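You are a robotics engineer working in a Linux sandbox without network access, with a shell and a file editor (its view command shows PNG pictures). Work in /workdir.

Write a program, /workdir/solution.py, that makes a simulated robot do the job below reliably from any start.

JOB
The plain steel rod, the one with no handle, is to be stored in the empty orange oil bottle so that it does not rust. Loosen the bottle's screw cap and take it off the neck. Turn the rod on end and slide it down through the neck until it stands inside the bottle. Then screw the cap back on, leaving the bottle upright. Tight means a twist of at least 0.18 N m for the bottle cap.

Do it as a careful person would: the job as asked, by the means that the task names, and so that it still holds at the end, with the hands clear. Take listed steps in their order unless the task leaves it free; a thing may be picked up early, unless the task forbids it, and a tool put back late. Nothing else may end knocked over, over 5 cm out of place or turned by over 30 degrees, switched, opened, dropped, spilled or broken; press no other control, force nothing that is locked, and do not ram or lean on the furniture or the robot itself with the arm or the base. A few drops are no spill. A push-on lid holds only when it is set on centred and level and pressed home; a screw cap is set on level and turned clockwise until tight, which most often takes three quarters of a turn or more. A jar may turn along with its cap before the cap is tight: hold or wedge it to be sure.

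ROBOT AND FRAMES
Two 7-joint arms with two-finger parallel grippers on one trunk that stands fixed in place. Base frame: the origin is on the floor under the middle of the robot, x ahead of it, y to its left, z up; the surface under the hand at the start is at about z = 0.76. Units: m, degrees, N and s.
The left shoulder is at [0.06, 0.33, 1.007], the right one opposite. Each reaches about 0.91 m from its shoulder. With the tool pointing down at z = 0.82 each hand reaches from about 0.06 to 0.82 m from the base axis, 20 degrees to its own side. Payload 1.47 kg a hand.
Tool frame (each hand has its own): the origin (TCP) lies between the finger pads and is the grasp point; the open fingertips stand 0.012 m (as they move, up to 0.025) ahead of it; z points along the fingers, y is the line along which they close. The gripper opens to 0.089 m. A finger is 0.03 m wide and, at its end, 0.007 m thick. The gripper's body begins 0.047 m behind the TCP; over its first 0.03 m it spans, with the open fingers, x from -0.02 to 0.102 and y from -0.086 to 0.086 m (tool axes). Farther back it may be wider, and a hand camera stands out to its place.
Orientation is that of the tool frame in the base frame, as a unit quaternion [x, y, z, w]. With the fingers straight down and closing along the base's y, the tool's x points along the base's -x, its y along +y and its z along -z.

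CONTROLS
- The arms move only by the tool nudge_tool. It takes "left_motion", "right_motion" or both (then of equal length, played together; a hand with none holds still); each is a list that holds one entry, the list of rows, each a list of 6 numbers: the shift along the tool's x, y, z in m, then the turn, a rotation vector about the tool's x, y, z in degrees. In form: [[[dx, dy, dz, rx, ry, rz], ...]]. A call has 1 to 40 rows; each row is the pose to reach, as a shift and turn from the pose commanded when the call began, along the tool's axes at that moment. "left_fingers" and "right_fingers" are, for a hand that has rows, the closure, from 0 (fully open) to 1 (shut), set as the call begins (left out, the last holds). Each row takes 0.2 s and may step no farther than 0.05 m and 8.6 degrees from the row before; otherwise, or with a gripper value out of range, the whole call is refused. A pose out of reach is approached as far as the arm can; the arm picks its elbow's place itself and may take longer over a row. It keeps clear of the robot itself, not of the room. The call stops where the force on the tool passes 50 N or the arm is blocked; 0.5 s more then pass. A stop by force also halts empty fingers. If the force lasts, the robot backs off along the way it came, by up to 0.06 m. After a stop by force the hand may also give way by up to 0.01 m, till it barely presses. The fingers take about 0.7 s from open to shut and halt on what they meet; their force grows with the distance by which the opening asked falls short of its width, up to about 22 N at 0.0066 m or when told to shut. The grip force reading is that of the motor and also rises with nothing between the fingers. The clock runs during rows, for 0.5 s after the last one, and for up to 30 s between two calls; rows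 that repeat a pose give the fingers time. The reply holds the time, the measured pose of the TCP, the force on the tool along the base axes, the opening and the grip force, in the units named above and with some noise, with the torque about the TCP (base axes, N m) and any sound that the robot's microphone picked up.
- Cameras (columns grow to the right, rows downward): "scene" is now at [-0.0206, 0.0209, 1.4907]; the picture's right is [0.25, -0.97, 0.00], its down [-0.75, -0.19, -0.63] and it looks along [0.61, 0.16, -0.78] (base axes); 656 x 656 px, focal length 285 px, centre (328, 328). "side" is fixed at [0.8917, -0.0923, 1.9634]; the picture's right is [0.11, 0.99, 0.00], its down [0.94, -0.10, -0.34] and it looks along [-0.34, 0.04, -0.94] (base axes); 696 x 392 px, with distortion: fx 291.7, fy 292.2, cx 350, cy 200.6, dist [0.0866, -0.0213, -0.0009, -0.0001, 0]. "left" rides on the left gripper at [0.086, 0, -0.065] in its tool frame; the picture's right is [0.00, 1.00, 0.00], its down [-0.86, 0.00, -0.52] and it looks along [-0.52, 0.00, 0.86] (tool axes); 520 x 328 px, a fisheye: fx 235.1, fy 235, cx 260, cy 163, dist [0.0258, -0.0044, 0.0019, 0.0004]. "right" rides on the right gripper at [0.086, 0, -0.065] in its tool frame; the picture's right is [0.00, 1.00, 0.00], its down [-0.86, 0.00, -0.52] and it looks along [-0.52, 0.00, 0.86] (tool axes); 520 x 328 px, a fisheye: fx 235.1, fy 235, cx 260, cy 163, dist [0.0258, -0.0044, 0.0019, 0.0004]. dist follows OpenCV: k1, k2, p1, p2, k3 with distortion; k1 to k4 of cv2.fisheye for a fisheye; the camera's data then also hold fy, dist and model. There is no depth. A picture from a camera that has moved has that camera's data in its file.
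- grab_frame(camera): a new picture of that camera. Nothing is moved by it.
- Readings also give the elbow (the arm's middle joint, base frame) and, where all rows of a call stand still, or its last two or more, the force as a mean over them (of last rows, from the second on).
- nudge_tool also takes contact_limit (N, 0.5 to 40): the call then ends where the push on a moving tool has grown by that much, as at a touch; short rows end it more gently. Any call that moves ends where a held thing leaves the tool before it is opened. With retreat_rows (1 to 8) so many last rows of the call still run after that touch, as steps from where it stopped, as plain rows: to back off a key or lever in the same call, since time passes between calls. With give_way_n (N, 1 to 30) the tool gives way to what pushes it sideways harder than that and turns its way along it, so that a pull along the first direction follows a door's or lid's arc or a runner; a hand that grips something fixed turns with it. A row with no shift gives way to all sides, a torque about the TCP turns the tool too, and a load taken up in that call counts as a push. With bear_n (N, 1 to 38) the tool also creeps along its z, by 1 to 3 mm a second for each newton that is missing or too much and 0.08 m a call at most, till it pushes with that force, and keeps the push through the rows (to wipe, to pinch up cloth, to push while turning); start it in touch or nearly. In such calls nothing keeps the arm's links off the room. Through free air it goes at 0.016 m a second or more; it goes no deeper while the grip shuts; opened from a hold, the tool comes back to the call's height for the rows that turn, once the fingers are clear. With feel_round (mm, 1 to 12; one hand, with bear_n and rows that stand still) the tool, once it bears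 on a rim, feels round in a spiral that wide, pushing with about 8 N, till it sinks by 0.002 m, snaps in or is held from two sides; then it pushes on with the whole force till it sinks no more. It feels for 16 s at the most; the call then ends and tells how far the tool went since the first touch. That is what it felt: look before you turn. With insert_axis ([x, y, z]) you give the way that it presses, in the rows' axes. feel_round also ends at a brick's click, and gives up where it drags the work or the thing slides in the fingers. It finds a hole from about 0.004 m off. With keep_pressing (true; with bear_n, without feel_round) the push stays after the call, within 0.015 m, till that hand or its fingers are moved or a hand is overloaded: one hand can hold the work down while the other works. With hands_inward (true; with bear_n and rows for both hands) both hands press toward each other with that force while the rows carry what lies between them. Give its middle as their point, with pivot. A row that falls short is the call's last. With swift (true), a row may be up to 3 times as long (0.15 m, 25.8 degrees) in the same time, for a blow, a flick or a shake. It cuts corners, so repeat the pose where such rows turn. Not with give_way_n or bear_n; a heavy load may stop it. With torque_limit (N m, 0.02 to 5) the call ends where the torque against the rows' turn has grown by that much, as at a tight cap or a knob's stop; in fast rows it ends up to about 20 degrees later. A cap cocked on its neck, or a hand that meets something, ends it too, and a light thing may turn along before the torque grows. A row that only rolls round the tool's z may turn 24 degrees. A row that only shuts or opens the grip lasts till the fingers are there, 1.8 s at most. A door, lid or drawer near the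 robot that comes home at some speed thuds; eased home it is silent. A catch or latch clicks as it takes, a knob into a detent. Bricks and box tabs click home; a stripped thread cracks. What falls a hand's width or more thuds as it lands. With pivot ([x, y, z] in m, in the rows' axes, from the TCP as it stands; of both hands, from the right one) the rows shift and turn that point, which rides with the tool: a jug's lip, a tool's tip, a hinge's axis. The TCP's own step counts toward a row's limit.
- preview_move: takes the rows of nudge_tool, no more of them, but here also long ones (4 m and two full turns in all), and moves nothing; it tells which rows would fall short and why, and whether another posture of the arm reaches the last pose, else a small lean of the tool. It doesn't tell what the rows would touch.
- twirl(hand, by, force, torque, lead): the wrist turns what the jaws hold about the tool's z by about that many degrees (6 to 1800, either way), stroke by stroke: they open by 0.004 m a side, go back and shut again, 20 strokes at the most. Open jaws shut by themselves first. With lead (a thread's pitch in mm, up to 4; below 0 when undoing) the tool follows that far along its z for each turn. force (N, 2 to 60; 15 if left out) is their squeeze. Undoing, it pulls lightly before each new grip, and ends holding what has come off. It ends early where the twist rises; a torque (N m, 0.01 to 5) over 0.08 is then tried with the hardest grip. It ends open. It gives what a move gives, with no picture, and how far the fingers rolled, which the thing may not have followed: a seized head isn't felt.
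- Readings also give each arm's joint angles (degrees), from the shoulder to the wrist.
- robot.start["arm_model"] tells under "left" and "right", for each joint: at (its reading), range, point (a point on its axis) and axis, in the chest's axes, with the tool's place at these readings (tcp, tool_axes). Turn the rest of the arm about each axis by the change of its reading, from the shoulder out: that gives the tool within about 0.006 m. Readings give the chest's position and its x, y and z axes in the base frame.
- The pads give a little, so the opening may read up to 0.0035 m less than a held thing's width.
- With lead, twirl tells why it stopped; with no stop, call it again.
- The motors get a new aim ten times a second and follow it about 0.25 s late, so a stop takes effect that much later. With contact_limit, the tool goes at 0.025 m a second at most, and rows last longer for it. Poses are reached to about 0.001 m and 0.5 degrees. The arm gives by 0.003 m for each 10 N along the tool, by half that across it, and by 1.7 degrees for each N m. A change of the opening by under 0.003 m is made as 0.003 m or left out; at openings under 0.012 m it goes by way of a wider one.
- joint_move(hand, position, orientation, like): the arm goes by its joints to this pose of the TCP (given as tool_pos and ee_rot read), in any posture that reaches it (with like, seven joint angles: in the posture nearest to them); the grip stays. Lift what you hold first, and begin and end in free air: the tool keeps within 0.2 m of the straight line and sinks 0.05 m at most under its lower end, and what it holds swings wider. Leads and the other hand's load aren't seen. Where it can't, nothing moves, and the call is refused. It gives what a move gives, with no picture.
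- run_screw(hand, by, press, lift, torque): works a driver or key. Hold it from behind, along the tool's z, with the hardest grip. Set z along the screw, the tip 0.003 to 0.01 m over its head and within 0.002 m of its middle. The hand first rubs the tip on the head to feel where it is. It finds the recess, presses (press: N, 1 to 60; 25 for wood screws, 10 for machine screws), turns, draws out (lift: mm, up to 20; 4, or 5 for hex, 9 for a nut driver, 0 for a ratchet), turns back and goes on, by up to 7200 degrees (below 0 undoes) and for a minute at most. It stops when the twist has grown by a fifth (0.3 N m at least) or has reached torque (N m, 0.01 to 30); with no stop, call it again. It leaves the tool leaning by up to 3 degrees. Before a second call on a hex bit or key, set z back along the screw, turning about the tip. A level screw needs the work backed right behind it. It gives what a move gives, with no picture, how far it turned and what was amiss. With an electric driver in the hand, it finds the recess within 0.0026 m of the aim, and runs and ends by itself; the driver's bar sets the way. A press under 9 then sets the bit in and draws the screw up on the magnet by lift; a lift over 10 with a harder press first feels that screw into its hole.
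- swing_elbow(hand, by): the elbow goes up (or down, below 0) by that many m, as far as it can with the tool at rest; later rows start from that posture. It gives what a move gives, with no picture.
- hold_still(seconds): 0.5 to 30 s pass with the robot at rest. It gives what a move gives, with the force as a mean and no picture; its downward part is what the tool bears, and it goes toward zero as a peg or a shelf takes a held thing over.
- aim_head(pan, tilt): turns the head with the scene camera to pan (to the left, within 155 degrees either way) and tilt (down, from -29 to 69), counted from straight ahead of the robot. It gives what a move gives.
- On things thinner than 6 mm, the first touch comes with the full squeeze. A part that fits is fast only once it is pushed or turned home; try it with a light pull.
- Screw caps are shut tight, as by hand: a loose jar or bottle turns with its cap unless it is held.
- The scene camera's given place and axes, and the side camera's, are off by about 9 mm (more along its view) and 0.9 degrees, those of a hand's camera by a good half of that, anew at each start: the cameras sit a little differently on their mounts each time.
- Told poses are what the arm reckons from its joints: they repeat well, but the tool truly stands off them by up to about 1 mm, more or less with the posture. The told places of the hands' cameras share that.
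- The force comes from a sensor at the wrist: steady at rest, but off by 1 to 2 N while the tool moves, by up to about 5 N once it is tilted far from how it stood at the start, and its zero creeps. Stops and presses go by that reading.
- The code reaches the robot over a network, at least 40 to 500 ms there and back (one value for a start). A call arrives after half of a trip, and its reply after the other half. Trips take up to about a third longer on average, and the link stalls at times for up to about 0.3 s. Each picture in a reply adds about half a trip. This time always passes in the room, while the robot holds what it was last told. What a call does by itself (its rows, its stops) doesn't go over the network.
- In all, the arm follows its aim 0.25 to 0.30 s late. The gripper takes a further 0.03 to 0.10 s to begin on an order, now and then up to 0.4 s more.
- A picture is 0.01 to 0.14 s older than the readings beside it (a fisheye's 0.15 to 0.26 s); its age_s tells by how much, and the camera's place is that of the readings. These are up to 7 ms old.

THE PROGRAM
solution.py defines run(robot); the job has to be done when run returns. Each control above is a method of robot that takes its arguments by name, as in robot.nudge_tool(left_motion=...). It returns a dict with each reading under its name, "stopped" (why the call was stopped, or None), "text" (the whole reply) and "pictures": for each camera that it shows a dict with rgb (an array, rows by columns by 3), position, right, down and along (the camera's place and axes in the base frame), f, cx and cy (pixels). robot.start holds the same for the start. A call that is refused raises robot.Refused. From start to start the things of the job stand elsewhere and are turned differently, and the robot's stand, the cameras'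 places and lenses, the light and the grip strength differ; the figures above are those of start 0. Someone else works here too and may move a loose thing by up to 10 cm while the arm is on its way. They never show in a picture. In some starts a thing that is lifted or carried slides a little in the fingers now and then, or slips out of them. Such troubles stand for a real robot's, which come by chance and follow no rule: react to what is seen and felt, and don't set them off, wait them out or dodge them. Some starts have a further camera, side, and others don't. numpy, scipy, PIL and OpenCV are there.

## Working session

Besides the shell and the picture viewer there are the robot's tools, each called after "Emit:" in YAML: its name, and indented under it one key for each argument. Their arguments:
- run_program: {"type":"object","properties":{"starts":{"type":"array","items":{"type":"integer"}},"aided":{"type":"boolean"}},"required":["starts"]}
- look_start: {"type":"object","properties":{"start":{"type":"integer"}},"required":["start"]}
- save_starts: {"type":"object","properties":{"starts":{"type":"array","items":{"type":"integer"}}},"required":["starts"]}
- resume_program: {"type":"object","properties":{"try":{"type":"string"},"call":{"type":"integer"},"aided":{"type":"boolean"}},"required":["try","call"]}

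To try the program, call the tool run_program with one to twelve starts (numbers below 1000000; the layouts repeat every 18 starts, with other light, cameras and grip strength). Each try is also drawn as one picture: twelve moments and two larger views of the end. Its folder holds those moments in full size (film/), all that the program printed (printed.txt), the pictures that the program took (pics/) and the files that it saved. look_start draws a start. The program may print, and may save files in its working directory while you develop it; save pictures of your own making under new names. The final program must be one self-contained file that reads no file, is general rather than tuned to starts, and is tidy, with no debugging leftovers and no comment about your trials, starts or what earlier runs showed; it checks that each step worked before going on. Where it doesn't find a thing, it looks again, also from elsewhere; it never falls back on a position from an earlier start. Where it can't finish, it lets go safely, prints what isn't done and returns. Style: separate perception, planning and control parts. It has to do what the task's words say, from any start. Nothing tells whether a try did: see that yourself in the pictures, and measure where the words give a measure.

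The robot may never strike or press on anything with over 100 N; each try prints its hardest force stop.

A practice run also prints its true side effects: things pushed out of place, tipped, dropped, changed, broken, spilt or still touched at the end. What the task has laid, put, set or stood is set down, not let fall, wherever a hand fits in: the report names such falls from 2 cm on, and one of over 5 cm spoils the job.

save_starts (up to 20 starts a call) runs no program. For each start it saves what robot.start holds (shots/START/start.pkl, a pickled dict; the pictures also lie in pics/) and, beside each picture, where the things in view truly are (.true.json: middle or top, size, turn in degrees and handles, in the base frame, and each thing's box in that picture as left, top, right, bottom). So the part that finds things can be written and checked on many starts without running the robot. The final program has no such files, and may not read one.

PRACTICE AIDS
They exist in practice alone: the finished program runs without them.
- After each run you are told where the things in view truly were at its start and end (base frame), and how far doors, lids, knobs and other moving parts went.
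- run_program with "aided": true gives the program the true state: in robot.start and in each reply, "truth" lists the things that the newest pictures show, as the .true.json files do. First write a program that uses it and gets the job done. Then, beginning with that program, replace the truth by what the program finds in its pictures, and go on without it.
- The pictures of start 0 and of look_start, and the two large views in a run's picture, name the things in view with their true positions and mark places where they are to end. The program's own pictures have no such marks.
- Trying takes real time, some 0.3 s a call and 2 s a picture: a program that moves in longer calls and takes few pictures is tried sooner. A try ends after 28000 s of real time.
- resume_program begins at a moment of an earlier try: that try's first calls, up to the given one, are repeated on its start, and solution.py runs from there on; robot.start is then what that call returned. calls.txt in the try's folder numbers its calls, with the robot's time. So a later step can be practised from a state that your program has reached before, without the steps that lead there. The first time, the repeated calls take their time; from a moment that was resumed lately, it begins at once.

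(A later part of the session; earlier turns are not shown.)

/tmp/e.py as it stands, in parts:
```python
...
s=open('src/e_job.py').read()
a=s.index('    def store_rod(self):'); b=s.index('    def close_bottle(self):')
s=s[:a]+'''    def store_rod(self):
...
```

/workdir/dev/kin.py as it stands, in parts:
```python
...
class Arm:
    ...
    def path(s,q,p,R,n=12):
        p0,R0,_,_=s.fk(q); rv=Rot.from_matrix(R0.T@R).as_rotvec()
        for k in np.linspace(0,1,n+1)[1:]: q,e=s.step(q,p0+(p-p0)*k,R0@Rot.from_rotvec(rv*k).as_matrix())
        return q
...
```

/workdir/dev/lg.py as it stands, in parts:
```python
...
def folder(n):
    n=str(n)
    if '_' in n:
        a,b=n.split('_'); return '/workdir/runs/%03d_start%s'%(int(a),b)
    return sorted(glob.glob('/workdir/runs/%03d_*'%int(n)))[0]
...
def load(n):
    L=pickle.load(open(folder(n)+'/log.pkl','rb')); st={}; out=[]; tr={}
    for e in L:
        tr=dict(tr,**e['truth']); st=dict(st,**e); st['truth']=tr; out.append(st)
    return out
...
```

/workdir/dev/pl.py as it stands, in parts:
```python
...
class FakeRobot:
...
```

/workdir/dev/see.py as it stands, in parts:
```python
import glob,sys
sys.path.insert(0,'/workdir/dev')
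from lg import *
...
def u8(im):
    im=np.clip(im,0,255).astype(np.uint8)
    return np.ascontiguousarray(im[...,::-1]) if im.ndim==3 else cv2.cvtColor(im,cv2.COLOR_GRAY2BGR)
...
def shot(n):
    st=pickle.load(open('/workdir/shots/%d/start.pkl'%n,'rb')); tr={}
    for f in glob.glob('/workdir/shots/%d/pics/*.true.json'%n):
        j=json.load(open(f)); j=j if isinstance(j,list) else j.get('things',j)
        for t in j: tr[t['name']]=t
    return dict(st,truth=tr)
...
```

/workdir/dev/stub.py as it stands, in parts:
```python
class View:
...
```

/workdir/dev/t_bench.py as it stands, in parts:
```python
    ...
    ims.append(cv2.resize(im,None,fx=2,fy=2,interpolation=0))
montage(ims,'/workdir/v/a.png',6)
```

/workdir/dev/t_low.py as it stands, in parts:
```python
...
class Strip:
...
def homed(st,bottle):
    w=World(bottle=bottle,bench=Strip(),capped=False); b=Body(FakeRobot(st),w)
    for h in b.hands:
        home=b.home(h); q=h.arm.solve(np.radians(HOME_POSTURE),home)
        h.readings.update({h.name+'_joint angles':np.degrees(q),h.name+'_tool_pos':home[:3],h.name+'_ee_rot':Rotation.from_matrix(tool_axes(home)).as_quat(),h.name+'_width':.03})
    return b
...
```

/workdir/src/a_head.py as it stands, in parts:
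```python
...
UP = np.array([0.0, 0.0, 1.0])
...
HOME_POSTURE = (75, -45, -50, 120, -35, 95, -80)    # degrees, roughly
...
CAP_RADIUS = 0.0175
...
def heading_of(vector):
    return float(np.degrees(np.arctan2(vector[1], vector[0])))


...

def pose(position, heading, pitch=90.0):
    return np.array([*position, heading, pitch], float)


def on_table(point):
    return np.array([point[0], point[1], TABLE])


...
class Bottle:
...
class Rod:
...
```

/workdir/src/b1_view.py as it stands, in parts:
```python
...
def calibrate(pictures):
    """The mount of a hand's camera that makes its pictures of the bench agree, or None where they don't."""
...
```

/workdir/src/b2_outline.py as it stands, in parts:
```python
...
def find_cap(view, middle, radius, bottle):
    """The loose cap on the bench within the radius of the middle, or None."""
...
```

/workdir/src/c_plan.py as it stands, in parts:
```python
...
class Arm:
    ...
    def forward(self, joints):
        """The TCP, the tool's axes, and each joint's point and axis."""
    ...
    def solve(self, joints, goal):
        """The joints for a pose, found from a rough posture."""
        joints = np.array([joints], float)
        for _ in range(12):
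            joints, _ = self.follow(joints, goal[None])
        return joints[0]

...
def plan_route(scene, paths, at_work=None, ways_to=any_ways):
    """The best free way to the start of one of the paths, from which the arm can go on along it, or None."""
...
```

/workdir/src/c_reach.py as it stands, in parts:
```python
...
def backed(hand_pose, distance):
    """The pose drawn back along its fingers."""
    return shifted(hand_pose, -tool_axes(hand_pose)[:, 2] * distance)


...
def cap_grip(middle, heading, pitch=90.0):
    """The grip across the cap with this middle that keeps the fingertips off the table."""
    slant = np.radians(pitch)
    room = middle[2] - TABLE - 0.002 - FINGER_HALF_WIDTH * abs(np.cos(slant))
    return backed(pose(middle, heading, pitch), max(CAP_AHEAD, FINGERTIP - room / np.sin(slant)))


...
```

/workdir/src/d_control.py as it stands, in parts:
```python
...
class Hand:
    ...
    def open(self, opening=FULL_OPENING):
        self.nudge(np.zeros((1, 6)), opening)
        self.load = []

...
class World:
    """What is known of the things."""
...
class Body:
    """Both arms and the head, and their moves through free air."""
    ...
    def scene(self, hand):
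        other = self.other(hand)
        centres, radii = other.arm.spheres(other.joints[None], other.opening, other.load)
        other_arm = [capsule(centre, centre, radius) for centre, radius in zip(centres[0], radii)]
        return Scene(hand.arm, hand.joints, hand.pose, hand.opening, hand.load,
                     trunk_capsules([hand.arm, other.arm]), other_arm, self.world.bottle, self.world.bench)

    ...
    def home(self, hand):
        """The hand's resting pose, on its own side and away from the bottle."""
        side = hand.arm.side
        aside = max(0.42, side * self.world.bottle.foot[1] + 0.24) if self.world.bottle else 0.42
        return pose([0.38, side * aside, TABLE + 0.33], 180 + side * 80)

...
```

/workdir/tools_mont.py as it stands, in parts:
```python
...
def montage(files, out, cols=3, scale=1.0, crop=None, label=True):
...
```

Emit:
run_program:
  starts: [1019,1020,1021,1022,1023,1024,1025,1026,1027,1028,1029]

```text
start 1019: the program ran to its end; ended at 461 s after 223 calls; force stops 0; side effects: none; picture: runs/037_start1019/film.png
truly, at the start (base frame, m): oil bottle middle [0.327, 0.056, 0.865], turned -111.0 degrees; steel rod middle [0.329, -0.165, 0.765], turned 46.0 degrees; tool stand middle [0.956, -0.199, 0.786], turned 90.0 degrees; bottle cap middle [0.327, 0.056, 0.964], turned -111.0 degrees; green battery middle [0.58, -0.049, 0.775], turned 95.0 degrees
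truly, at the end (base frame, m): oil bottle middle [0.331, 0.057, 0.865], turned -111.0 degrees; steel rod middle [0.33, 0.059, 0.85], turned -180.0 degrees; tool stand middle [0.956, -0.199, 0.786], turned 90.0 degrees; insulating tape middle [0.555, 0.42, 0.769], turned 90.0 degrees; spirit pad tin middle [0.562, 0.335, 0.769], turned 90.0 degrees; bottle cap middle [0.331, 0.057, 0.964], turned -23.0 degrees; tape roll middle [0.66, 0.285, 0.783], turned 90.0 degrees; red meter lead middle [0.67, -0.335, 0.773]; black meter lead middle [0.649, -0.266, 0.773]
truly, parts that move: carton flap turns from 0 (shut) to 150 (open) degrees: -0 at the start, -0 to -0 on the way, -0 at the end
The rod is in the bottle, and the cap is tight.

start 1020: the program ran to its end; ended at 466 s after 224 calls; force stops 0; side effects: none; picture: runs/037_start1020/film.png
truly, at the start (base frame, m): oil bottle middle [0.321, 0.054, 0.865], turned -3.0 degrees; steel rod middle [0.368, -0.26, 0.765], turned 117.0 degrees; tool stand middle [1.052, -0.339, 0.786], turned 102.0 degrees; bottle cap middle [0.321, 0.054, 0.964], turned -3.0 degrees
truly, at the end (base frame, m): oil bottle middle [0.323, 0.055, 0.865], turned -3.0 degrees; steel rod middle [0.336, 0.06, 0.85], turned -176.0 degrees; tool stand middle [1.052, -0.339, 0.786], turned 102.0 degrees; insulating tape middle [0.555, 0.32, 0.769], turned 90.0 degrees; bottle cap middle [0.323, 0.055, 0.964], turned 53.0 degrees; spirit pad tin middle [0.562, 0.235, 0.769], turned 90.0 degrees; black meter lead middle [0.649, -0.366, 0.773]; red meter lead middle [0.67, -0.435, 0.773]; fan rotor middle [0.696, 0.406, 0.777], turned 155.0 degrees
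truly, parts that move: iron mains switch turns from -12 (shut) to 12 (open) degrees: -12 at the start, -12 to -12 on the way, -12 at the end
The rod is in the bottle, and the cap is tight.

start 1021: the program ran to its end; ended at 433 s after 191 calls; force stops 0; side effects: none; picture: runs/037_start1021/film.png
truly, at the start (base frame, m): oil bottle middle [0.279, 0.142, 0.865], turned 115.0 degrees; steel rod middle [0.292, -0.201, 0.765], turned -109.0 degrees; tool stand middle [0.907, -0.249, 0.786], turned 90.0 degrees; bottle cap middle [0.279, 0.142, 0.964], turned 115.0 degrees; green battery middle [0.53, -0.098, 0.775], turned 95.0 degrees; yellow screwdriver middle [0.6, -0.023, 0.767], turned 102.0 degrees
truly, at the end (base frame, m): oil bottle middle [0.28, 0.141, 0.865], turned 114.0 degrees; steel rod middle [0.272, 0.151, 0.85], turned -51.0 degrees; tool stand middle [0.907, -0.249, 0.786], turned 90.0 degrees; bottle cap middle [0.28, 0.141, 0.964], turned 170.0 degrees; insulating tape middle [0.505, 0.37, 0.769], turned 90.0 degrees; spirit pad tin middle [0.512, 0.285, 0.769], turned 90.0 degrees; black meter lead middle [0.599, -0.316, 0.773]; red meter lead middle [0.62, -0.385, 0.773]; fan rotor middle [0.646, 0.456, 0.777], turned 155.0 degrees; tape roll middle [0.61, 0.235, 0.783], turned 90.0 degrees; black meter plug middle [0.704, -0.354, 0.807], turned -72.0 degrees; red meter plug middle [0.712, -0.379, 0.807], turned -72.0 degrees
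truly, parts that move: iron mains switch turns from -12 (shut) to 12 (open) degrees: -12 at the start, -12 to -12 on the way, -12 at the end; carton flap turns from 0 (shut) to 150 (open) degrees: -0 at the start, -0 to -0 on the way, -0 at the end; meter power key slides from 0 (shut) to 2 (open) mm: -0 at the start, -0 to -0 on the way, -0 at the end
The rod is in the bottle, and the cap is tight.

start 1022: the program ran to its end; ended at 3678 s after 1583 calls; force stops 0; side effects: bottle orange/cap tipped; picture: runs/037_start1022/film.png
truly, at the start (base frame, m): oil bottle middle [0.386, 0.162, 0.865], turned 29.0 degrees; steel rod middle [0.353, -0.244, 0.765], turned 118.0 degrees; tool stand middle [0.986, -0.289, 0.786], turned 123.0 degrees; bottle cap middle [0.386, 0.162, 0.964], turned 29.0 degrees; green battery middle [0.53, -0.149, 0.775], turned 95.0 degrees; yellow screwdriver middle [0.6, -0.074, 0.767], turned 102.0 degrees
truly, at the end (base frame, m): oil bottle middle [0.386, 0.163, 0.865], turned -40.0 degrees; steel rod middle [0.378, 0.171, 0.85], turned -52.0 degrees; bottle orange top [0.386, 0.163, 0.764], turned -40.0 degrees; tool stand middle [0.986, -0.289, 0.786], turned 123.0 degrees; bottle cap middle [0.328, 0.36, 0.778], turned 106.0 degrees; insulating tape middle [0.505, 0.32, 0.769], turned 90.0 degrees; black meter lead middle [0.599, -0.366, 0.773]; spirit pad tin middle [0.512, 0.235, 0.769], turned 90.0 degrees; red meter lead middle [0.62, -0.435, 0.773]; fan rotor middle [0.646, 0.406, 0.777], turned 155.0 degrees; black meter plug middle [0.704, -0.404, 0.807], turned -72.0 degrees; red meter plug middle [0.712, -0.429, 0.807], turned -72.0 degrees; green battery middle [0.53, -0.149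, 0.775], turned 95.0 degrees; iron mains switch middle [0.655, 0.602, 0.794], turned to -12.0 degrees (shut -12.0, open 12.0); tape roll middle [0.61, 0.185, 0.783], turned 90.0 degrees
truly, parts that move: iron mains switch turns from -12 (shut) to 12 (open) degrees: -12 at the start, -12 to -12 on the way, -12 at the end; meter power key slides from 0 (shut) to 2 (open) mm: -0 at the start, -0 to -0 on the way, -0 at the end
While trying to take the cap off: what the left hand held has slipped out.
While trying to screw the cap back on: the cap can't be stood upright.
While trying to screw the cap back on: the cap can't be stood upright.
While trying to screw the cap back on: the cap can't be stood upright.
While trying to screw the cap back on: the cap can't be stood upright.
While trying to screw the cap back on: the cap can't be stood upright.
While trying to screw the cap back on: the cap can't be stood upright.
While trying to screw the cap back on: the cap can't be stood upright.
While trying to screw the cap back on: the cap can't be stood upright.
While trying to screw the cap back on: the cap can't be stood upright.
While trying to screw the cap back on: the cap can't be stood upright.
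Not done: screw the cap back on; put the bottle back as it stood; clear the hands

start 1023: the program ran to its end; ended at 492 s after 207 calls; force stops 0; side effects: none; picture: runs/037_start1023/film.png
truly, at the start (base frame, m): oil bottle middle [0.389, 0.027, 0.865], turned -93.0 degrees; steel rod middle [0.441, -0.189, 0.765], turned 100.0 degrees; tool stand middle [1.007, -0.299, 0.786], turned 90.0 degrees; bottle cap middle [0.389, 0.027, 0.964], turned -93.0 degrees; green battery middle [0.63, -0.148, 0.775], turned 95.0 degrees
truly, at the end (base frame, m): oil bottle middle [0.39, 0.027, 0.865], turned -93.0 degrees; steel rod middle [0.393, 0.016, 0.85], turned 99.0 degrees; tool stand middle [1.007, -0.299, 0.786], turned 90.0 degrees; insulating tape middle [0.605, 0.32, 0.769], turned 90.0 degrees; bottle cap middle [0.39, 0.027, 0.964], turned -73.0 degrees; spirit pad tin middle [0.612, 0.235, 0.769], turned 90.0 degrees
truly, parts that move: iron mains switch turns from -12 (shut) to 12 (open) degrees: -12 at the start, -12 to -12 on the way, -12 at the end
The rod is in the bottle, and the cap is tight.

start 1024: the program ran to its end; ended at 434 s after 190 calls; force stops 0; side effects: none; picture: runs/037_start1024/film.png
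truly, at the start (base frame, m): oil bottle middle [0.37, 0.11, 0.865], turned -89.0 degrees; steel rod middle [0.352, -0.161, 0.765], turned 151.0 degrees; tool stand middle [0.906, -0.299, 0.786], turned 90.0 degrees; bottle cap middle [0.37, 0.11, 0.964], turned -89.0 degrees; green battery middle [0.53, -0.149, 0.775], turned 95.0 degrees; yellow screwdriver middle [0.6, -0.074, 0.767], turned 102.0 degrees; spirit pad tin middle [0.512, 0.235, 0.769], turned 90.0 degrees; glass fuse middle [0.55, 0.038, 0.763], turned 175.0 degrees; insulating tape middle [0.505, 0.32, 0.769], turned 90.0 degrees
truly, at the end (base frame, m): oil bottle middle [0.371, 0.11, 0.865], turned -89.0 degrees; steel rod middle [0.374, 0.099, 0.85], turned 107.0 degrees; tool stand middle [0.906, -0.299, 0.786], turned 90.0 degrees; bottle cap middle [0.371, 0.11, 0.964], turned -1.0 degrees; insulating tape middle [0.505, 0.32, 0.769], turned 90.0 degrees; black meter lead middle [0.599, -0.366, 0.773]; spirit pad tin middle [0.512, 0.235, 0.769], turned 90.0 degrees; red meter lead middle [0.62, -0.435, 0.773]; fan rotor middle [0.646, 0.406, 0.777], turned 155.0 degrees; black meter plug middle [0.704, -0.404, 0.807], turned -72.0 degrees; red meter plug middle [0.712, -0.429, 0.807], turned -72.0 degrees; green battery middle [0.53, -0.149, 0.775], turned 95.0 degrees; iron mains switch middle [0.655, 0.602, 0.794], turned to -12.0 degrees (shut -12.0, open 12.0)
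truly, parts that move: iron mains switch turns from -12 (shut) to 12 (open) degrees: -12 at the start, -12 to -12 on the way, -12 at the end; meter power key slides from 0 (shut) to 2 (open) mm: -0 at the start, -0 to -0 on the way, -0 at the end
The rod is in the bottle, and the cap is tight.

start 1025: the program ran to its end; ended at 524 s after 233 calls; force stops 0; side effects: none; picture: runs/037_start1025/film.png
truly, at the start (base frame, m): oil bottle middle [0.33, 0.198, 0.865], turned -111.0 degrees; steel rod middle [0.4, -0.206, 0.765], turned 61.0 degrees; tool stand middle [0.957, -0.249, 0.786], turned 90.0 degrees; bottle cap middle [0.33, 0.198, 0.964], turned -111.0 degrees; spirit pad tin middle [0.562, 0.285, 0.769], turned 90.0 degrees; insulating tape middle [0.555, 0.37, 0.769], turned 90.0 degrees; tape roll middle [0.66, 0.235, 0.783], turned 90.0 degrees; glass fuse middle [0.6, 0.089, 0.763], turned 175.0 degrees
truly, at the end (base frame, m): oil bottle middle [0.331, 0.2, 0.865], turned -111.0 degrees; steel rod middle [0.331, 0.201, 0.85], turned -177.0 degrees; tool stand middle [0.957, -0.249, 0.786], turned 90.0 degrees; bottle cap middle [0.331, 0.2, 0.964], turned 43.0 degrees; insulating tape middle [0.555, 0.37, 0.769], turned 90.0 degrees; spirit pad tin middle [0.562, 0.285, 0.769], turned 90.0 degrees; black meter lead middle [0.649, -0.316, 0.773]; red meter lead middle [0.67, -0.385, 0.773]; fan rotor middle [0.696, 0.456, 0.777], turned 155.0 degrees
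truly, parts that move: iron mains switch turns from -12 (shut) to 12 (open) degrees: -12 at the start, -12 to -12 on the way, -12 at the end; carton flap turns from 0 (shut) to 150 (open) degrees: -0 at the start, -0 to -0 on the way, -0 at the end
The rod is in the bottle, and the cap is tight.

start 1026: the program ran to its end; ended at 598 s after 266 calls; force stops 0; side effects: none; picture: runs/037_start1026/film.png
truly, at the start (base frame, m): oil bottle middle [0.308, 0.209, 0.865], turned -113.0 degrees; steel rod middle [0.388, -0.064, 0.765], turned -17.0 degrees; bottle orange top [0.308, 0.209, 0.764], turned -113.0 degrees; tool stand middle [0.956, -0.249, 0.786], turned 90.0 degrees; bottle cap middle [0.308, 0.209, 0.964], turned -113.0 degrees; black meter lead middle [0.649, -0.316, 0.773]; red meter lead middle [0.67, -0.385, 0.773]; green battery middle [0.58, -0.099, 0.775], turned 95.0 degrees
truly, at the end (base frame, m): oil bottle middle [0.308, 0.208, 0.865], turned -113.0 degrees; steel rod middle [0.307, 0.209, 0.85], turned -169.0 degrees; tool stand middle [0.956, -0.249, 0.786], turned 90.0 degrees; bottle cap middle [0.308, 0.208, 0.964], turned -148.0 degrees; insulating tape middle [0.555, 0.37, 0.769], turned 90.0 degrees; spirit pad tin middle [0.562, 0.285, 0.769], turned 90.0 degrees; black meter lead middle [0.649, -0.316, 0.773]; red meter lead middle [0.67, -0.385, 0.773]; fan rotor middle [0.696, 0.456, 0.777], turned 155.0 degrees
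truly, parts that move: iron mains switch turns from -12 (shut) to 12 (open) degrees: -12 at the start, -12 to -12 on the way, -12 at the end; carton flap turns from 0 (shut) to 150 (open) degrees: -0 at the start, -0 to -0 on the way, -0 at the end
While trying to take the cap off: the cap did not come away.
The rod is in the bottle, and the cap is tight.

start 1027: the simulator could not run this start; take another

start 1028: the program ran to its end; ended at 497 s after 228 calls; force stops 0; side effects: none; picture: runs/037_start1028/film.png
truly, at the start (base frame, m): oil bottle middle [0.389, 0.083, 0.865], turned 49.0 degrees; steel rod middle [0.288, -0.057, 0.765], turned 177.0 degrees; tool stand middle [0.906, -0.299, 0.786], turned 90.0 degrees; bottle cap middle [0.389, 0.083, 0.964], turned 49.0 degrees; green battery middle [0.53, -0.149, 0.775], turned 95.0 degrees; yellow screwdriver middle [0.6, -0.074, 0.767], turned 102.0 degrees; glass fuse middle [0.55, 0.038, 0.763], turned 175.0 degrees
truly, at the end (base frame, m): oil bottle middle [0.39, 0.084, 0.865], turned 49.0 degrees; steel rod middle [0.384, 0.076, 0.85], turned 65.0 degrees; tool stand middle [0.906, -0.299, 0.786], turned 90.0 degrees; bottle cap middle [0.39, 0.084, 0.964], turned 137.0 degrees; insulating tape middle [0.505, 0.32, 0.769], turned 90.0 degrees; black meter lead middle [0.599, -0.366, 0.773]; spirit pad tin middle [0.512, 0.235, 0.769], turned 90.0 degrees; red meter lead middle [0.62, -0.435, 0.773]; fan rotor middle [0.646, 0.406, 0.777], turned 155.0 degrees; black meter plug middle [0.704, -0.404, 0.807], turned -72.0 degrees; red meter plug middle [0.712, -0.429, 0.807], turned -72.0 degrees; green battery middle [0.53, -0.149, 0.775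], turned 95.0 degrees; iron mains switch middle [0.655, 0.602, 0.794], turned to -12.0 degrees (shut -12.0, open 12.0); tape roll middle [0.61, 0.185, 0.783], turned 90.0 degrees
truly, parts that move: iron mains switch turns from -12 (shut) to 12 (open) degrees: -12 at the start, -12 to -12 on the way, -12 at the end; meter power key slides from 0 (shut) to 2 (open) mm: -0 at the start, -0 to -0 on the way, -0 at the end
The rod is in the bottle, and the cap is tight.

start 1029: the program ran to its end; ended at 578 s after 227 calls; force stops 0; side effects: none; picture: runs/037_start1029/film.png
truly, at the start (base frame, m): oil bottle middle [0.441, 0.128, 0.865], turned 34.0 degrees; steel rod middle [0.318, -0.095, 0.765], turned 90.0 degrees; tool stand middle [0.956, -0.199, 0.786], turned 90.0 degrees; bottle cap middle [0.441, 0.128, 0.964], turned 34.0 degrees; green battery middle [0.58, -0.049, 0.775], turned 95.0 degrees
truly, at the end (base frame, m): oil bottle middle [0.442, 0.128, 0.865], turned 34.0 degrees; steel rod middle [0.434, 0.121, 0.85], turned 47.0 degrees; tool stand middle [0.956, -0.199, 0.786], turned 90.0 degrees; bottle cap middle [0.442, 0.128, 0.964], turned 123.0 degrees; insulating tape middle [0.555, 0.42, 0.769], turned 90.0 degrees; spirit pad tin middle [0.562, 0.335, 0.769], turned 90.0 degrees; tape roll middle [0.66, 0.285, 0.783], turned 90.0 degrees; red meter lead middle [0.67, -0.335, 0.773]; black meter lead middle [0.649, -0.266, 0.773]
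truly, parts that move: carton flap turns from 0 (shut) to 150 (open) degrees: -0 at the start, -0 to -0 on the way, -0 at the end
The rod is in the bottle, and the cap is tight.
```

```bash
cd /workdir; ls runs/037_start1022 ; ls runs/037_start1022/pics | head -120 | tr '\n' ' '; sed -n 165,260p runs/037_start1022/calls.txt | cut -c1-200
```

```text
calls.txt
film
film.png
pics
printed.txt
solution.py
000_left.json 000_left.png 000_right.json 000_right.png 000_scene.json 000_scene.png 000_side.json 000_side.png 008_scene.json 008_scene.png 011_left.json 011_left.png 015_left.json 015_left.png 019_left.json 019_left.png 025_left.json 025_left.png 029_left.json 029_left.png 033_right.json 033_right.png 038_right.json 038_right.png 042_right.json 042_right.png 048_right.json 048_right.png 052_right.json 052_right.png 056_right.json 056_right.png 063_left.json 063_left.png 066_left.json 066_left.png 072_left.json 072_left.png 085_left.json 085_left.png 090_right.json 090_right.png 093_right.json 093_right.png 099_right.json 099_right.png 1009_left.json 1009_left.png 1013_left.json 1013_left.png 1019_left.json 1019_left.png 1030_left.json 1030_left.png 1034_left.json 1034_left.png 1040_left.json 1040_left.png 104_left.json 104_left.png 1052_left.json 1052_left.png 1056_left.json 1056_left.png 1062_left.json 1062_left.png 1084_left.json 1084_left.png 1088_left.json 1088_left.png 1091_left.json 1091_left.png 1097_left.json 1097_left.png 1109_left.json 1109_left.png 1113_left.json 1113_left.png 1119_left.json 1119_left.png 1131_left.json 1131_left.png 1136_left.json 1136_left.png 1142_left.json 1142_left.png 1153_left.json 1153_left.png 1158_left.json 1158_left.png 1164_left.json 1164_left.png 1175_left.json 1175_left.png 1179_left.json 1179_left.png 1185_left.json 1185_left.png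 1197_left.json 1197_left.png 1201_left.json 1201_left.png 1207_left.json 1207_left.png 1229_left.json 1229_left.png 1232_left.json 1232_left.png 1235_left.json 1235_left.png 1241_left.json 1241_left.png 1252_left.json 1252_left.png 1256_left.json 1256_left.png 1262_left.json 1262_left.png 1273_left.json 1273_left.png 165 403.6 s nudge_tool
166 405.0 s hold_still
167 405.4 s grab_frame
168 407.3 s nudge_tool
169 408.7 s hold_still
170 409.1 s grab_frame
171 411.0 s nudge_tool
172 419.0 s nudge_tool
173 420.4 s hold_still
174 420.8 s grab_frame
175 422.6 s nudge_tool
176 426.4 s nudge_tool
177 428.1 s nudge_tool
178 430.7 s nudge_tool
179 437.8 s nudge_tool
180 444.6 s nudge_tool
181 448.3 s nudge_tool
182 449.6 s nudge_tool
183 451.3 s nudge_tool
184 455.1 s nudge_tool
185 456.5 s hold_still
186 456.9 s grab_frame
187 462.8 s nudge_tool
188 467.9 s nudge_tool
189 469.2 s hold_still
190 469.7 s grab_frame
191 471.2 s nudge_tool
192 472.7 s nudge_tool
193 477.8 s nudge_tool
194 482.9 s nudge_tool
195 484.3 s hold_still
196 484.7 s grab_frame
197 486.5 s nudge_tool
198 490.4 s nudge_tool
199 492.1 s nudge_tool
200 494.6 s nudge_tool
201 497.0 s nudge_tool
202 500.9 s nudge_tool
203 502.3 s nudge_tool
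204 504.1 s nudge_tool
205 505.9 s nudge_tool
206 507.3 s hold_still
207 507.7 s grab_frame
208 513.4 s nudge_tool
209 518.2 s nudge_tool
210 519.6 s hold_still
211 520.1 s grab_frame
212 521.6 s nudge_tool
213 523.1 s nudge_tool
214 528.5 s nudge_tool
215 533.8 s nudge_tool
216 535.2 s hold_still
217 535.5 s grab_frame
218 537.3 s nudge_tool
219 541.2 s nudge_tool
220 542.9 s nudge_tool
221 545.4 s nudge_tool
222 546.8 s nudge_tool
223 550.7 s nudge_tool
224 552.0 s nudge_tool
225 553.7 s nudge_tool
226 555.5 s nudge_tool
227 556.9 s hold_still
228 557.3 s grab_frame
229 562.9 s nudge_tool
230 567.8 s nudge_tool
231 569.1 s nudge_tool
232 570.5 s hold_still
233 570.9 s grab_frame
234 572.4 s nudge_tool
235 573.9 s nudge_tool
236 579.4 s nudge_tool
237 584.4 s nudge_tool
238 585.8 s hold_still
239 586.2 s grab_frame
240 588.0 s nudge_tool
241 589.2 s nudge_tool
242 593.1 s nudge_tool
243 594.9 s nudge_tool
244 597.4 s nudge_tool
245 598.7 s nudge_tool
246 602.7 s nudge_tool
247 604.2 s nudge_tool
248 605.9 s nudge_tool
249 607.7 s nudge_tool
250 609.2 s hold_still
251 609.7 s grab_frame
252 615.1 s nudge_tool
253 619.8 s nudge_tool
254 621.2 s hold_still
255 621.5 s grab_frame
256 623.1 s nudge_tool
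257 624.6 s nudge_tool
258 630.3 s nudge_tool
259 635.6 s nudge_tool
260 636.9 s hold_still
```

View /workdir/runs/037_start1022/film.png

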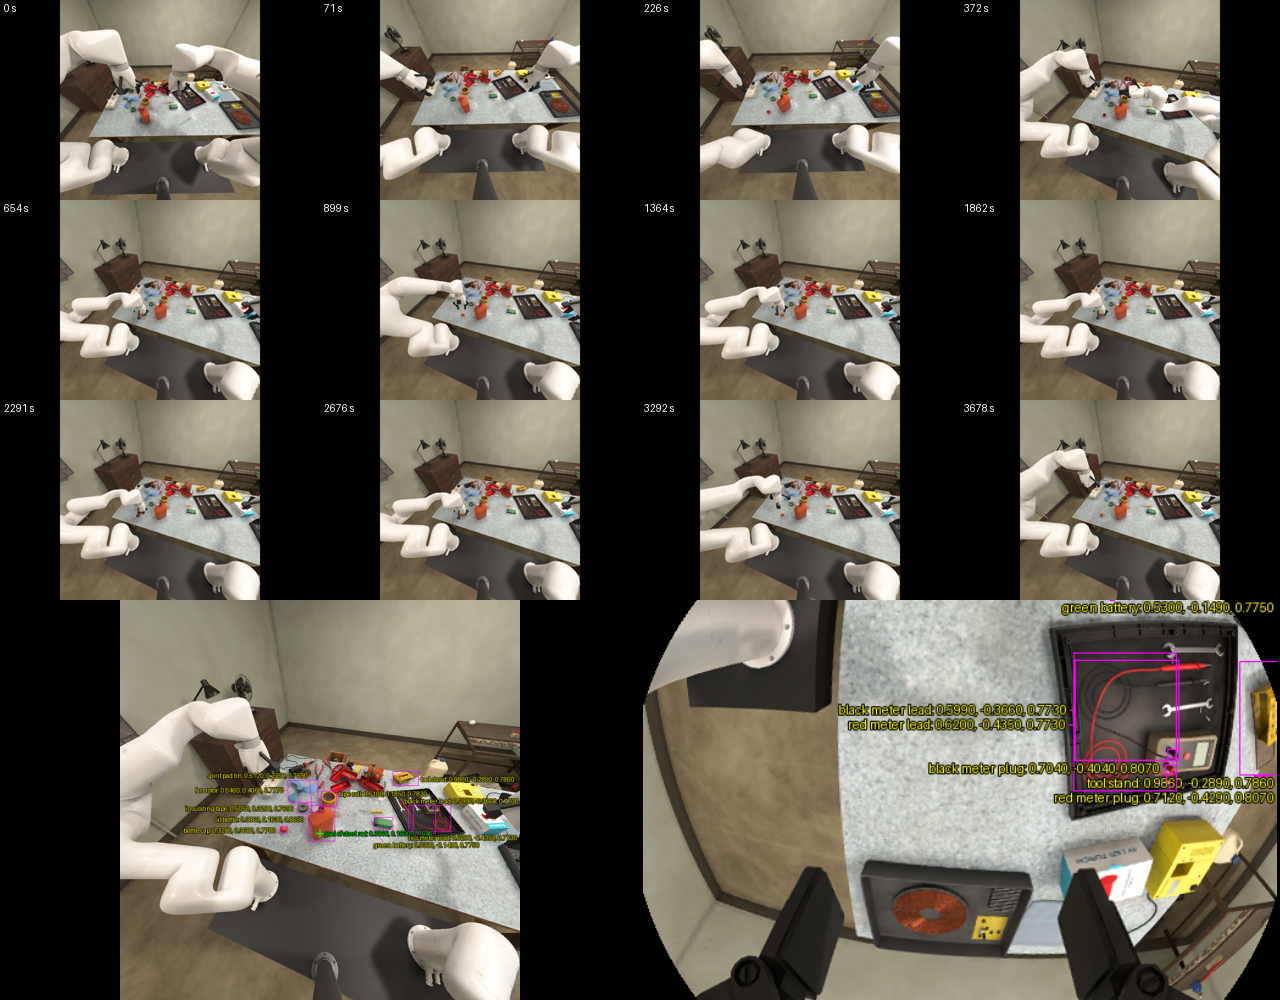

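```bash
cd /workdir && cat > dev/raw.py <<'E'
"""pictures of a final-build run: raw(run, call, cam)"""
import sys,json,glob; sys.path.insert(0,'/workdir/dev')
from see import *
def raw(run,call):
    f=glob.glob(folder(run)+'/pics/%03d_*.png'%call)[0]; p=json.load(open(f[:-4]+'.json')); p['rgb']=cv2.imread(f)[...,::-1].copy(); return p
def calls(run,cam): return sorted(int(f.split('/')[-1].split('_')[0]) for f in glob.glob(folder(run)+'/pics/*_%s.png'%cam))
E
cat runs/037_start1022/pics/167_left.json; python3 - <<'E'
import sys; sys.path.insert(0,'/workdir/dev')
from raw import *
r='37_1022'; m=calibrate([raw(r,c) for c in (11,15,19,25,29)]); print(m)
B=Bottle(np.array([.386,.163,.76]),-40.)
ims=[]
for c in [c for c in calls(r,'left') if 160<c<300]:
    p=raw(r,c); v=View(p,m); cap=find_cap(v,np.array([.33,.36,.76]),.3,B)
    print(c,np.round(p['position'],3),np.round(p['along'],2),cap and (cap.middle.round(3),cap.top.round(2),round(heading_of(cap.top))))
    im=u8(p['rgb']); cv2.putText(im,str(c),(3,14),0,.5,(0,255,255)); ims.append(im)
montage(ims[:12],'/workdir/v/a.png',3)
E
```

```text
[ 0.0068 -0.0032 -0.     -0.001  -0.0045  0.0053]
198 [0.372 0.077 1.128] [ 0.09  0.51 -0.86] (array([0.336, 0.335, 0.77 ]), array([-0., -0., -1.]), -180)
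201 [0.287 0.279 0.933] [ 0.26  0.45 -0.85] (array([0.336, 0.335, 0.77 ]), array([-0., -0., -1.]), -180)
204 [0.293 0.259 0.934] [ 0.26  0.45 -0.85] (array([0.336, 0.335, 0.77 ]), array([-0., -0., -1.]), -180)
209 [0.468 0.336 0.863] [-0.8  -0.   -0.59] (array([0.335, 0.335, 0.77 ]), array([-0., -0., -1.]), -180)
222 [0.256 0.309 0.933] [ 0.45  0.26 -0.86] (array([0.327, 0.357, 0.777]), array([-0.85, -0.52, -0.  ]), -149)
227 [0.434 0.423 0.913] [-0.62 -0.37 -0.69] (array([0.326, 0.357, 0.777]), array([-0.85, -0.52, -0.  ]), -149)
233 [0.252 0.311 0.908] [ 0.44  0.27 -0.85] (array([0.327, 0.357, 0.777]), array([-0.85, -0.52, -0.  ]), -149)
245 [0.256 0.308 0.933] [ 0.45  0.26 -0.85] (array([0.327, 0.365, 0.776]), array([-0.96, -0.29, -0.  ]), -163)
249 [0.446 0.403 0.912] [-0.69 -0.21 -0.69] (array([0.325, 0.365, 0.776]), array([-0.96, -0.28, -0.  ]), -163)
256 [0.242 0.339 0.907] [ 0.49  0.15 -0.86] (array([0.327, 0.365, 0.775]), array([-0.96, -0.29, -0.  ]), -163)
268 [0.256 0.309 0.933] [ 0.45  0.26 -0.85] (array([0.33 , 0.351, 0.777]), array([-0.96, -0.28, -0.  ]), -163)
273 [0.451 0.386 0.913] [-0.7  -0.2  -0.69] (array([0.329, 0.351, 0.777]), array([-0.96, -0.29, -0.  ]), -163)
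280 [0.247 0.324 0.908] [ 0.49  0.15 -0.86] (array([0.331, 0.351, 0.777]), array([-0.96, -0.29, -0.  ]), -163)
292 [0.255 0.309 0.934] [ 0.45  0.26 -0.86] (array([0.33 , 0.353, 0.777]), array([-0.96, -0.29, -0.  ]), -163)
297 [0.451 0.391 0.914] [-0.69 -0.21 -0.7 ] (array([0.329, 0.353, 0.777]), array([-0.96, -0.29, -0.  ]), -163)cat: runs/037_start1022/pics/167_left.json: No such file or directory
```

View /workdir/v/a.png

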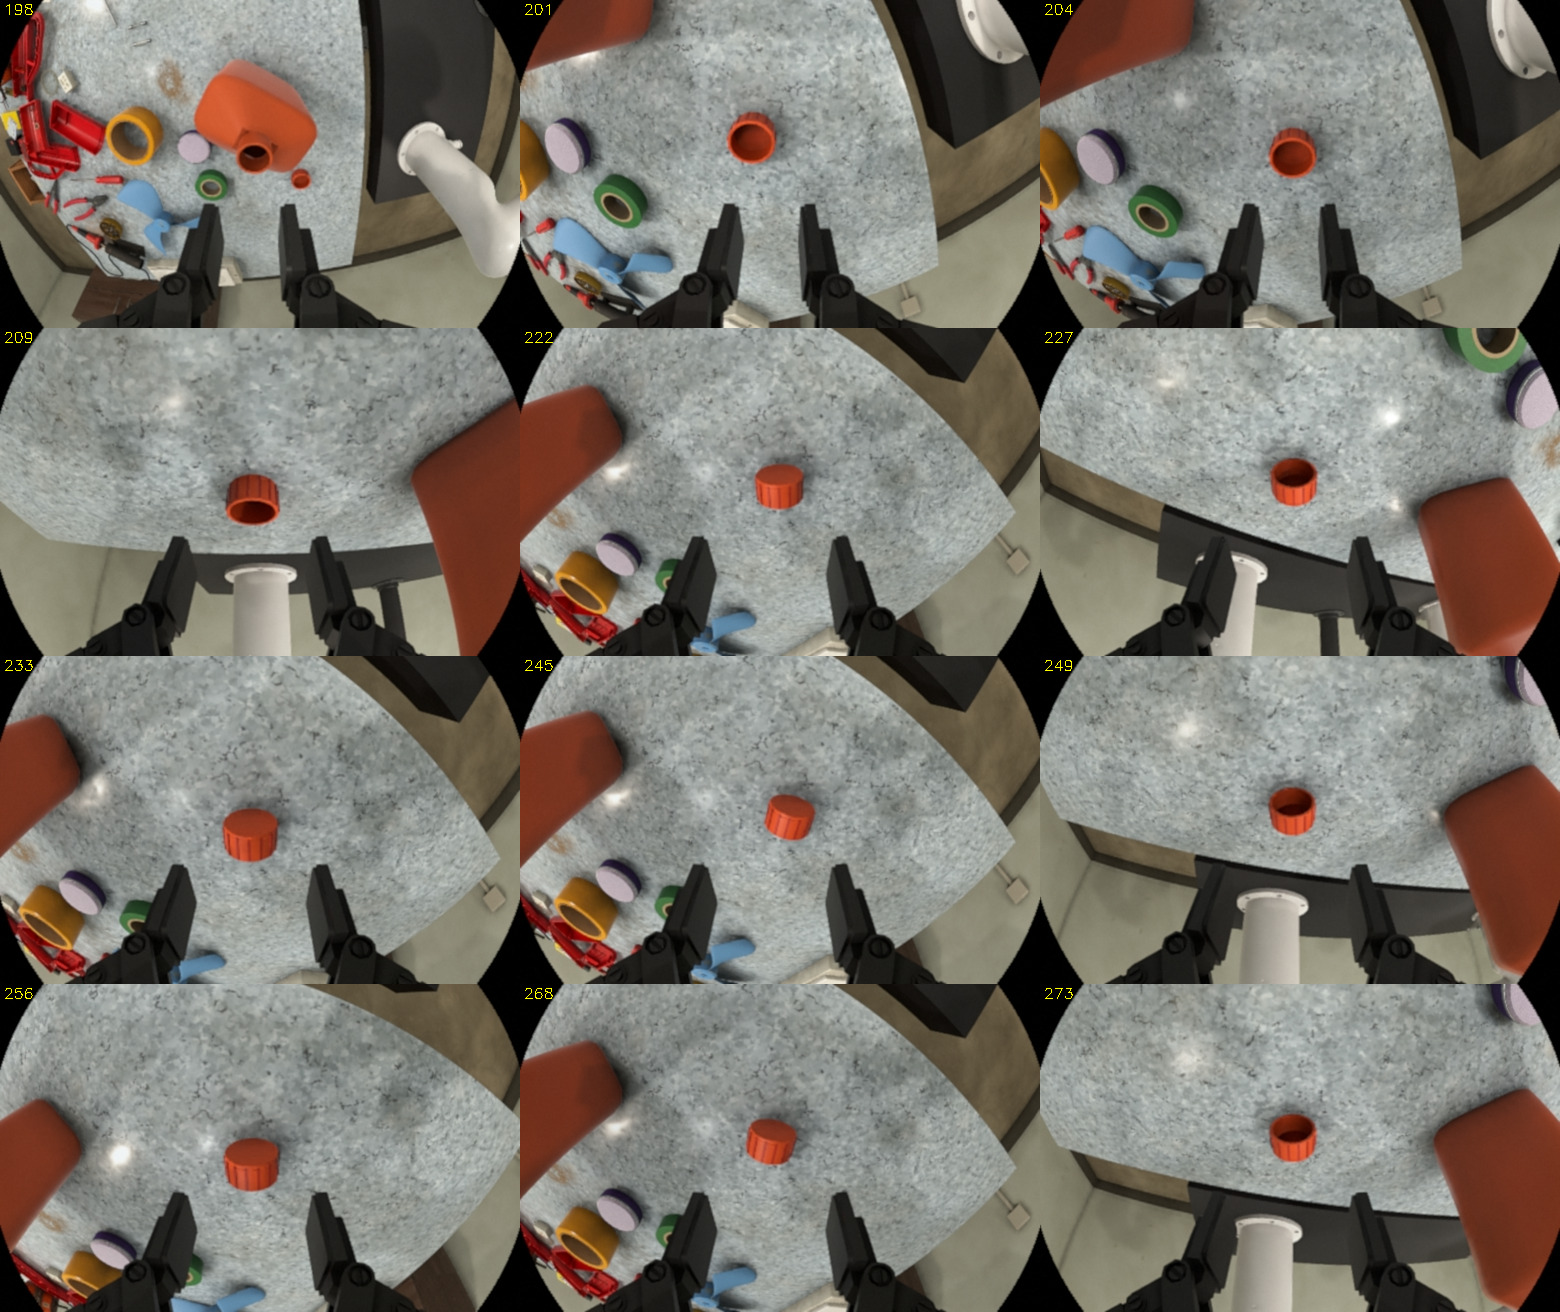

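```bash
cd /workdir && cat dev/pl.py dev/t_cap.py dev/stub.py
```

```text
import sys,time; sys.path.insert(0,'/workdir/dev')
import see
from see import *
for f in sorted(glob.glob('/workdir/src/[cd]*.py')): exec(compile(open(f).read(),f,'exec'))
class FakeRobot:
    def __init__(s,e): s.start=dict(e,arm_model=shot(0)['arm_model'])
def body_at(run,i):
    e=load(run)[i]; w=World(bottle=t_bottle(e)); return Body(FakeRobot(e),w)
def parts(sc,q):
    c,r=sc.arm.spheres(q[None],sc.opening,sc.load); c=c[0]
    print('joints',np.degrees(q).round(0),'kin',sc.arm.follow(q[None],sc.at[None])[1].round(2),'at',sc.at.round(3))
    print(' above',(c[:,2]-r-TABLE).round(2)); print(' trunk',gaps(c,r,sc.trunk).round(2)); print(' other',gaps(c,r,sc.other_arm).round(2)); print(' bottle',gaps(c,r,bottle_capsules(sc.bottle)).round(2))
    print(' self',(np.linalg.norm(c[8:,None]-c[None,:3],axis=-1)-r[8:,None]-r[:3]).min().round(3))
import sys; sys.path.insert(0,'/workdir/dev')
from t_low import *
import lg,pl
from scipy.stats import norm
G=plan_route.__globals__
def body_at(run,i):
    e=lg.load(run)[i]; st=shot(int(run.split('_')[1])%18); t=e['truth']['oil bottle']
    w=World(bottle=Bottle(on_table(t['centre']),t['yaw']),bench=Strip(),capped=False); b=Body(FakeRobot(st),w)
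    b.left.readings.update({k:v for k,v in e.items() if k.startswith(('left_','right_'))}); b.left.load=CAP_LOAD
    return b
def loss(way):
    p=densify(way,60); h=p[:,2]-.027-TABLE
    return leg_lengths(way).sum()*norm.cdf(-(p[:,0]-.23)/(.02+.33*h)).mean()
def cases():
    for run in '21_108 21_110 21_112 21_115 22_113 22_114 22_116 22_117 23_15 23_17 29_216 29_219 29_222 29_224'.split():
        L=lg.load(run)
        for tag in ('set_cap_down','seat_cap'):
            i=[i for i,e in enumerate(L) if e['tag']==tag]
            if not i: continue
            b=body_at(run,i[0]-1); B=b.world.bottle
            if tag=='seat_cap':
                yield run,tag,b,[[backed(g,CAP_HOVER),g] for g in [top_grip(B,h) for h in HEADINGS]],'bottle'
            else:
                spot=parking_spot(B,Strip(),Rod(np.zeros((2,3))))
                lows=[backed(pose(spot+UP*CAP_HEIGHT/2,h),CAP_AHEAD) for h in HEADINGS]
                yield run,tag,b,[[shifted(l,UP*.045),l] for l in lows],'table'
if __name__=='__main__':
    tot={}
    for run,tag,b,paths,work in cases():
        t=time.time(); r=plan_route(b.scene(b.left),paths,work,G[sys.argv[1]]); t=time.time()-t
        tot.setdefault(tag,[]).append(loss(r.waypoints))
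        print(run,tag,'m %.2f len %.2f loss %.3f %.1fs'%(r.margin,leg_lengths(r.waypoints).sum(),loss(r.waypoints),t),r.waypoints[:,:4].round(2).tolist() if len(sys.argv)>2 else '')
    print({k:np.mean(v).round(4) for k,v in tot.items()})
class View:
    def __init__(s,p): s.p=p
    def corrected(s,m): return s
```

```bash
cd /workdir && sed -n 1,25p dev/t_low.py; cat > dev/t_right.py <<'E'
import sys; sys.path.insert(0,'/workdir/dev')
from t_low import *
def fresh(B):
    w=World(bottle=B,bench=Strip(),capped=False,rod=Rod(np.zeros((2,3)))); b=Body(FakeRobot(shot(0)),w)
    for h in b.hands: put(h,h.arm.solve(np.radians(HOME_POSTURE),b.home(h)))
    b.left.readings['left_width']=.06
    return b
def put(h,q):
    tcp,tool,_,_=h.arm.forward(q[None]); h.readings.update({h.name+'_joint angles':np.degrees(q),h.name+'_tool_pos':tcp[0],h.name+'_ee_rot':Rotation.from_matrix(tool[0]).as_quat()})
if __name__=='__main__':
    H=np.arange(0,360,30.); print(' '*24,H)
    for foot,spot in (((.386,.163),(.33,.36)),((.3,.25),(.33,.45)),((.45,.27),(.38,.47)),((.3,0),(.33,.2)),((.45,0),(.38,.2)),((.3,-.15),(.33,.05)),((.45,-.15),(.38,.05))):
        b=fresh(Bottle(on_table(foot),100.)); m=on_table(spot)+UP*CAP_RADIUS; out=[]; t=time.time()
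        for h in H:
            r=plan_route(b.scene(b.left),[[backed(cap_grip(m,h,112),k) for k in(.05,0)]],'table'); out.append(r.margin if r else -1)
        print(foot,spot,np.round(out,2),'%.1fs'%(time.time()-t))
E
python3 dev/t_right.py
```

```text
import sys; sys.path.insert(0,'/workdir/dev')
from pl import *
class Strip:
    def room(s,p):
        p=np.atleast_2d(p); return np.minimum(p[...,0]-.23,.54-p[...,0]).clip(0)
def homed(st,bottle):
    w=World(bottle=bottle,bench=Strip(),capped=False); b=Body(FakeRobot(st),w)
    for h in b.hands:
        home=b.home(h); q=h.arm.solve(np.radians(HOME_POSTURE),home)
        h.readings.update({h.name+'_joint angles':np.degrees(q),h.name+'_tool_pos':home[:3],h.name+'_ee_rot':Rotation.from_matrix(tool_axes(home)).as_quat(),h.name+'_width':.03})
    return b
def trial(b,h,rod,generic=True):
    out=''
    for end in (0,1):
        sc=b.scene(h); grip=rod_grip(rod,end)
        there=plan_route(sc,[[backed(grip,.12),grip,backed(grip,.06)]],'table')
        if not there: out+=' | e%d --'%end; continue
        ld=replace(sc,joints=there.joints,at=backed(grip,.06),opening=.01,load=ROD_LOAD)
        t=time.time(); lo=plan_route(ld,insertions(sc.arm,sc.bottle),'bottle',low_ways); t=time.time()-t
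        out+=' | e%d %.2f low %s %.0fs'%(end,there.margin,'%.2f len %.2f'%(lo.margin,leg_lengths(lo.waypoints).sum()) if lo else 'NONE',t)
        if not lo and generic:
            g=plan_route(ld,insertions(sc.arm,sc.bottle),'bottle'); out+=' gen %s'%(g and round(g.margin,2))
    return out
if __name__=='__main__':
    for n in SHOTS:
                         [  0.  30.  60.  90. 120. 150. 180. 210. 240. 270. 300. 330.]
(0.386, 0.163) (0.33, 0.36) [ 1.23  1.23  1.23  0.99  0.4  -1.   -1.   -1.    0.5  -1.   -1.    0.97] 5.0s
(0.3, 0.25) (0.33, 0.45) [ 1.03  1.15  1.23  0.88  0.99  0.72  0.2  -1.   -1.   -1.    1.07  0.92] 5.2s
(0.45, 0.27) (0.38, 0.47) [ 1.23  1.13  0.92  1.23  1.1   0.98  0.85  0.73  1.1   0.15 -1.    1.19] 2.8s
(0.3, 0) (0.33, 0.2) [ 1.23  1.23  1.23  0.72  0.12  0.05  0.25  0.8  -1.   -1.    1.07  1.23] 5.1s
(0.45, 0) (0.38, 0.2) [ 1.23  1.23  1.23  1.    0.62  0.69  0.82  1.18  1.23  0.15 -1.    1.19] 2.6s
(0.3, -0.15) (0.33, 0.05) [ 1.23  1.23  1.23  0.97  1.12  1.14  1.12  1.23 -1.   -1.    1.07  1.23] 2.7s
(0.45, -0.15) (0.38, 0.05) [ 1.23  1.23  1.23  1.23  1.23  1.23  0.95  1.23  1.23  0.15 -1.    1.19] 2.4s
```

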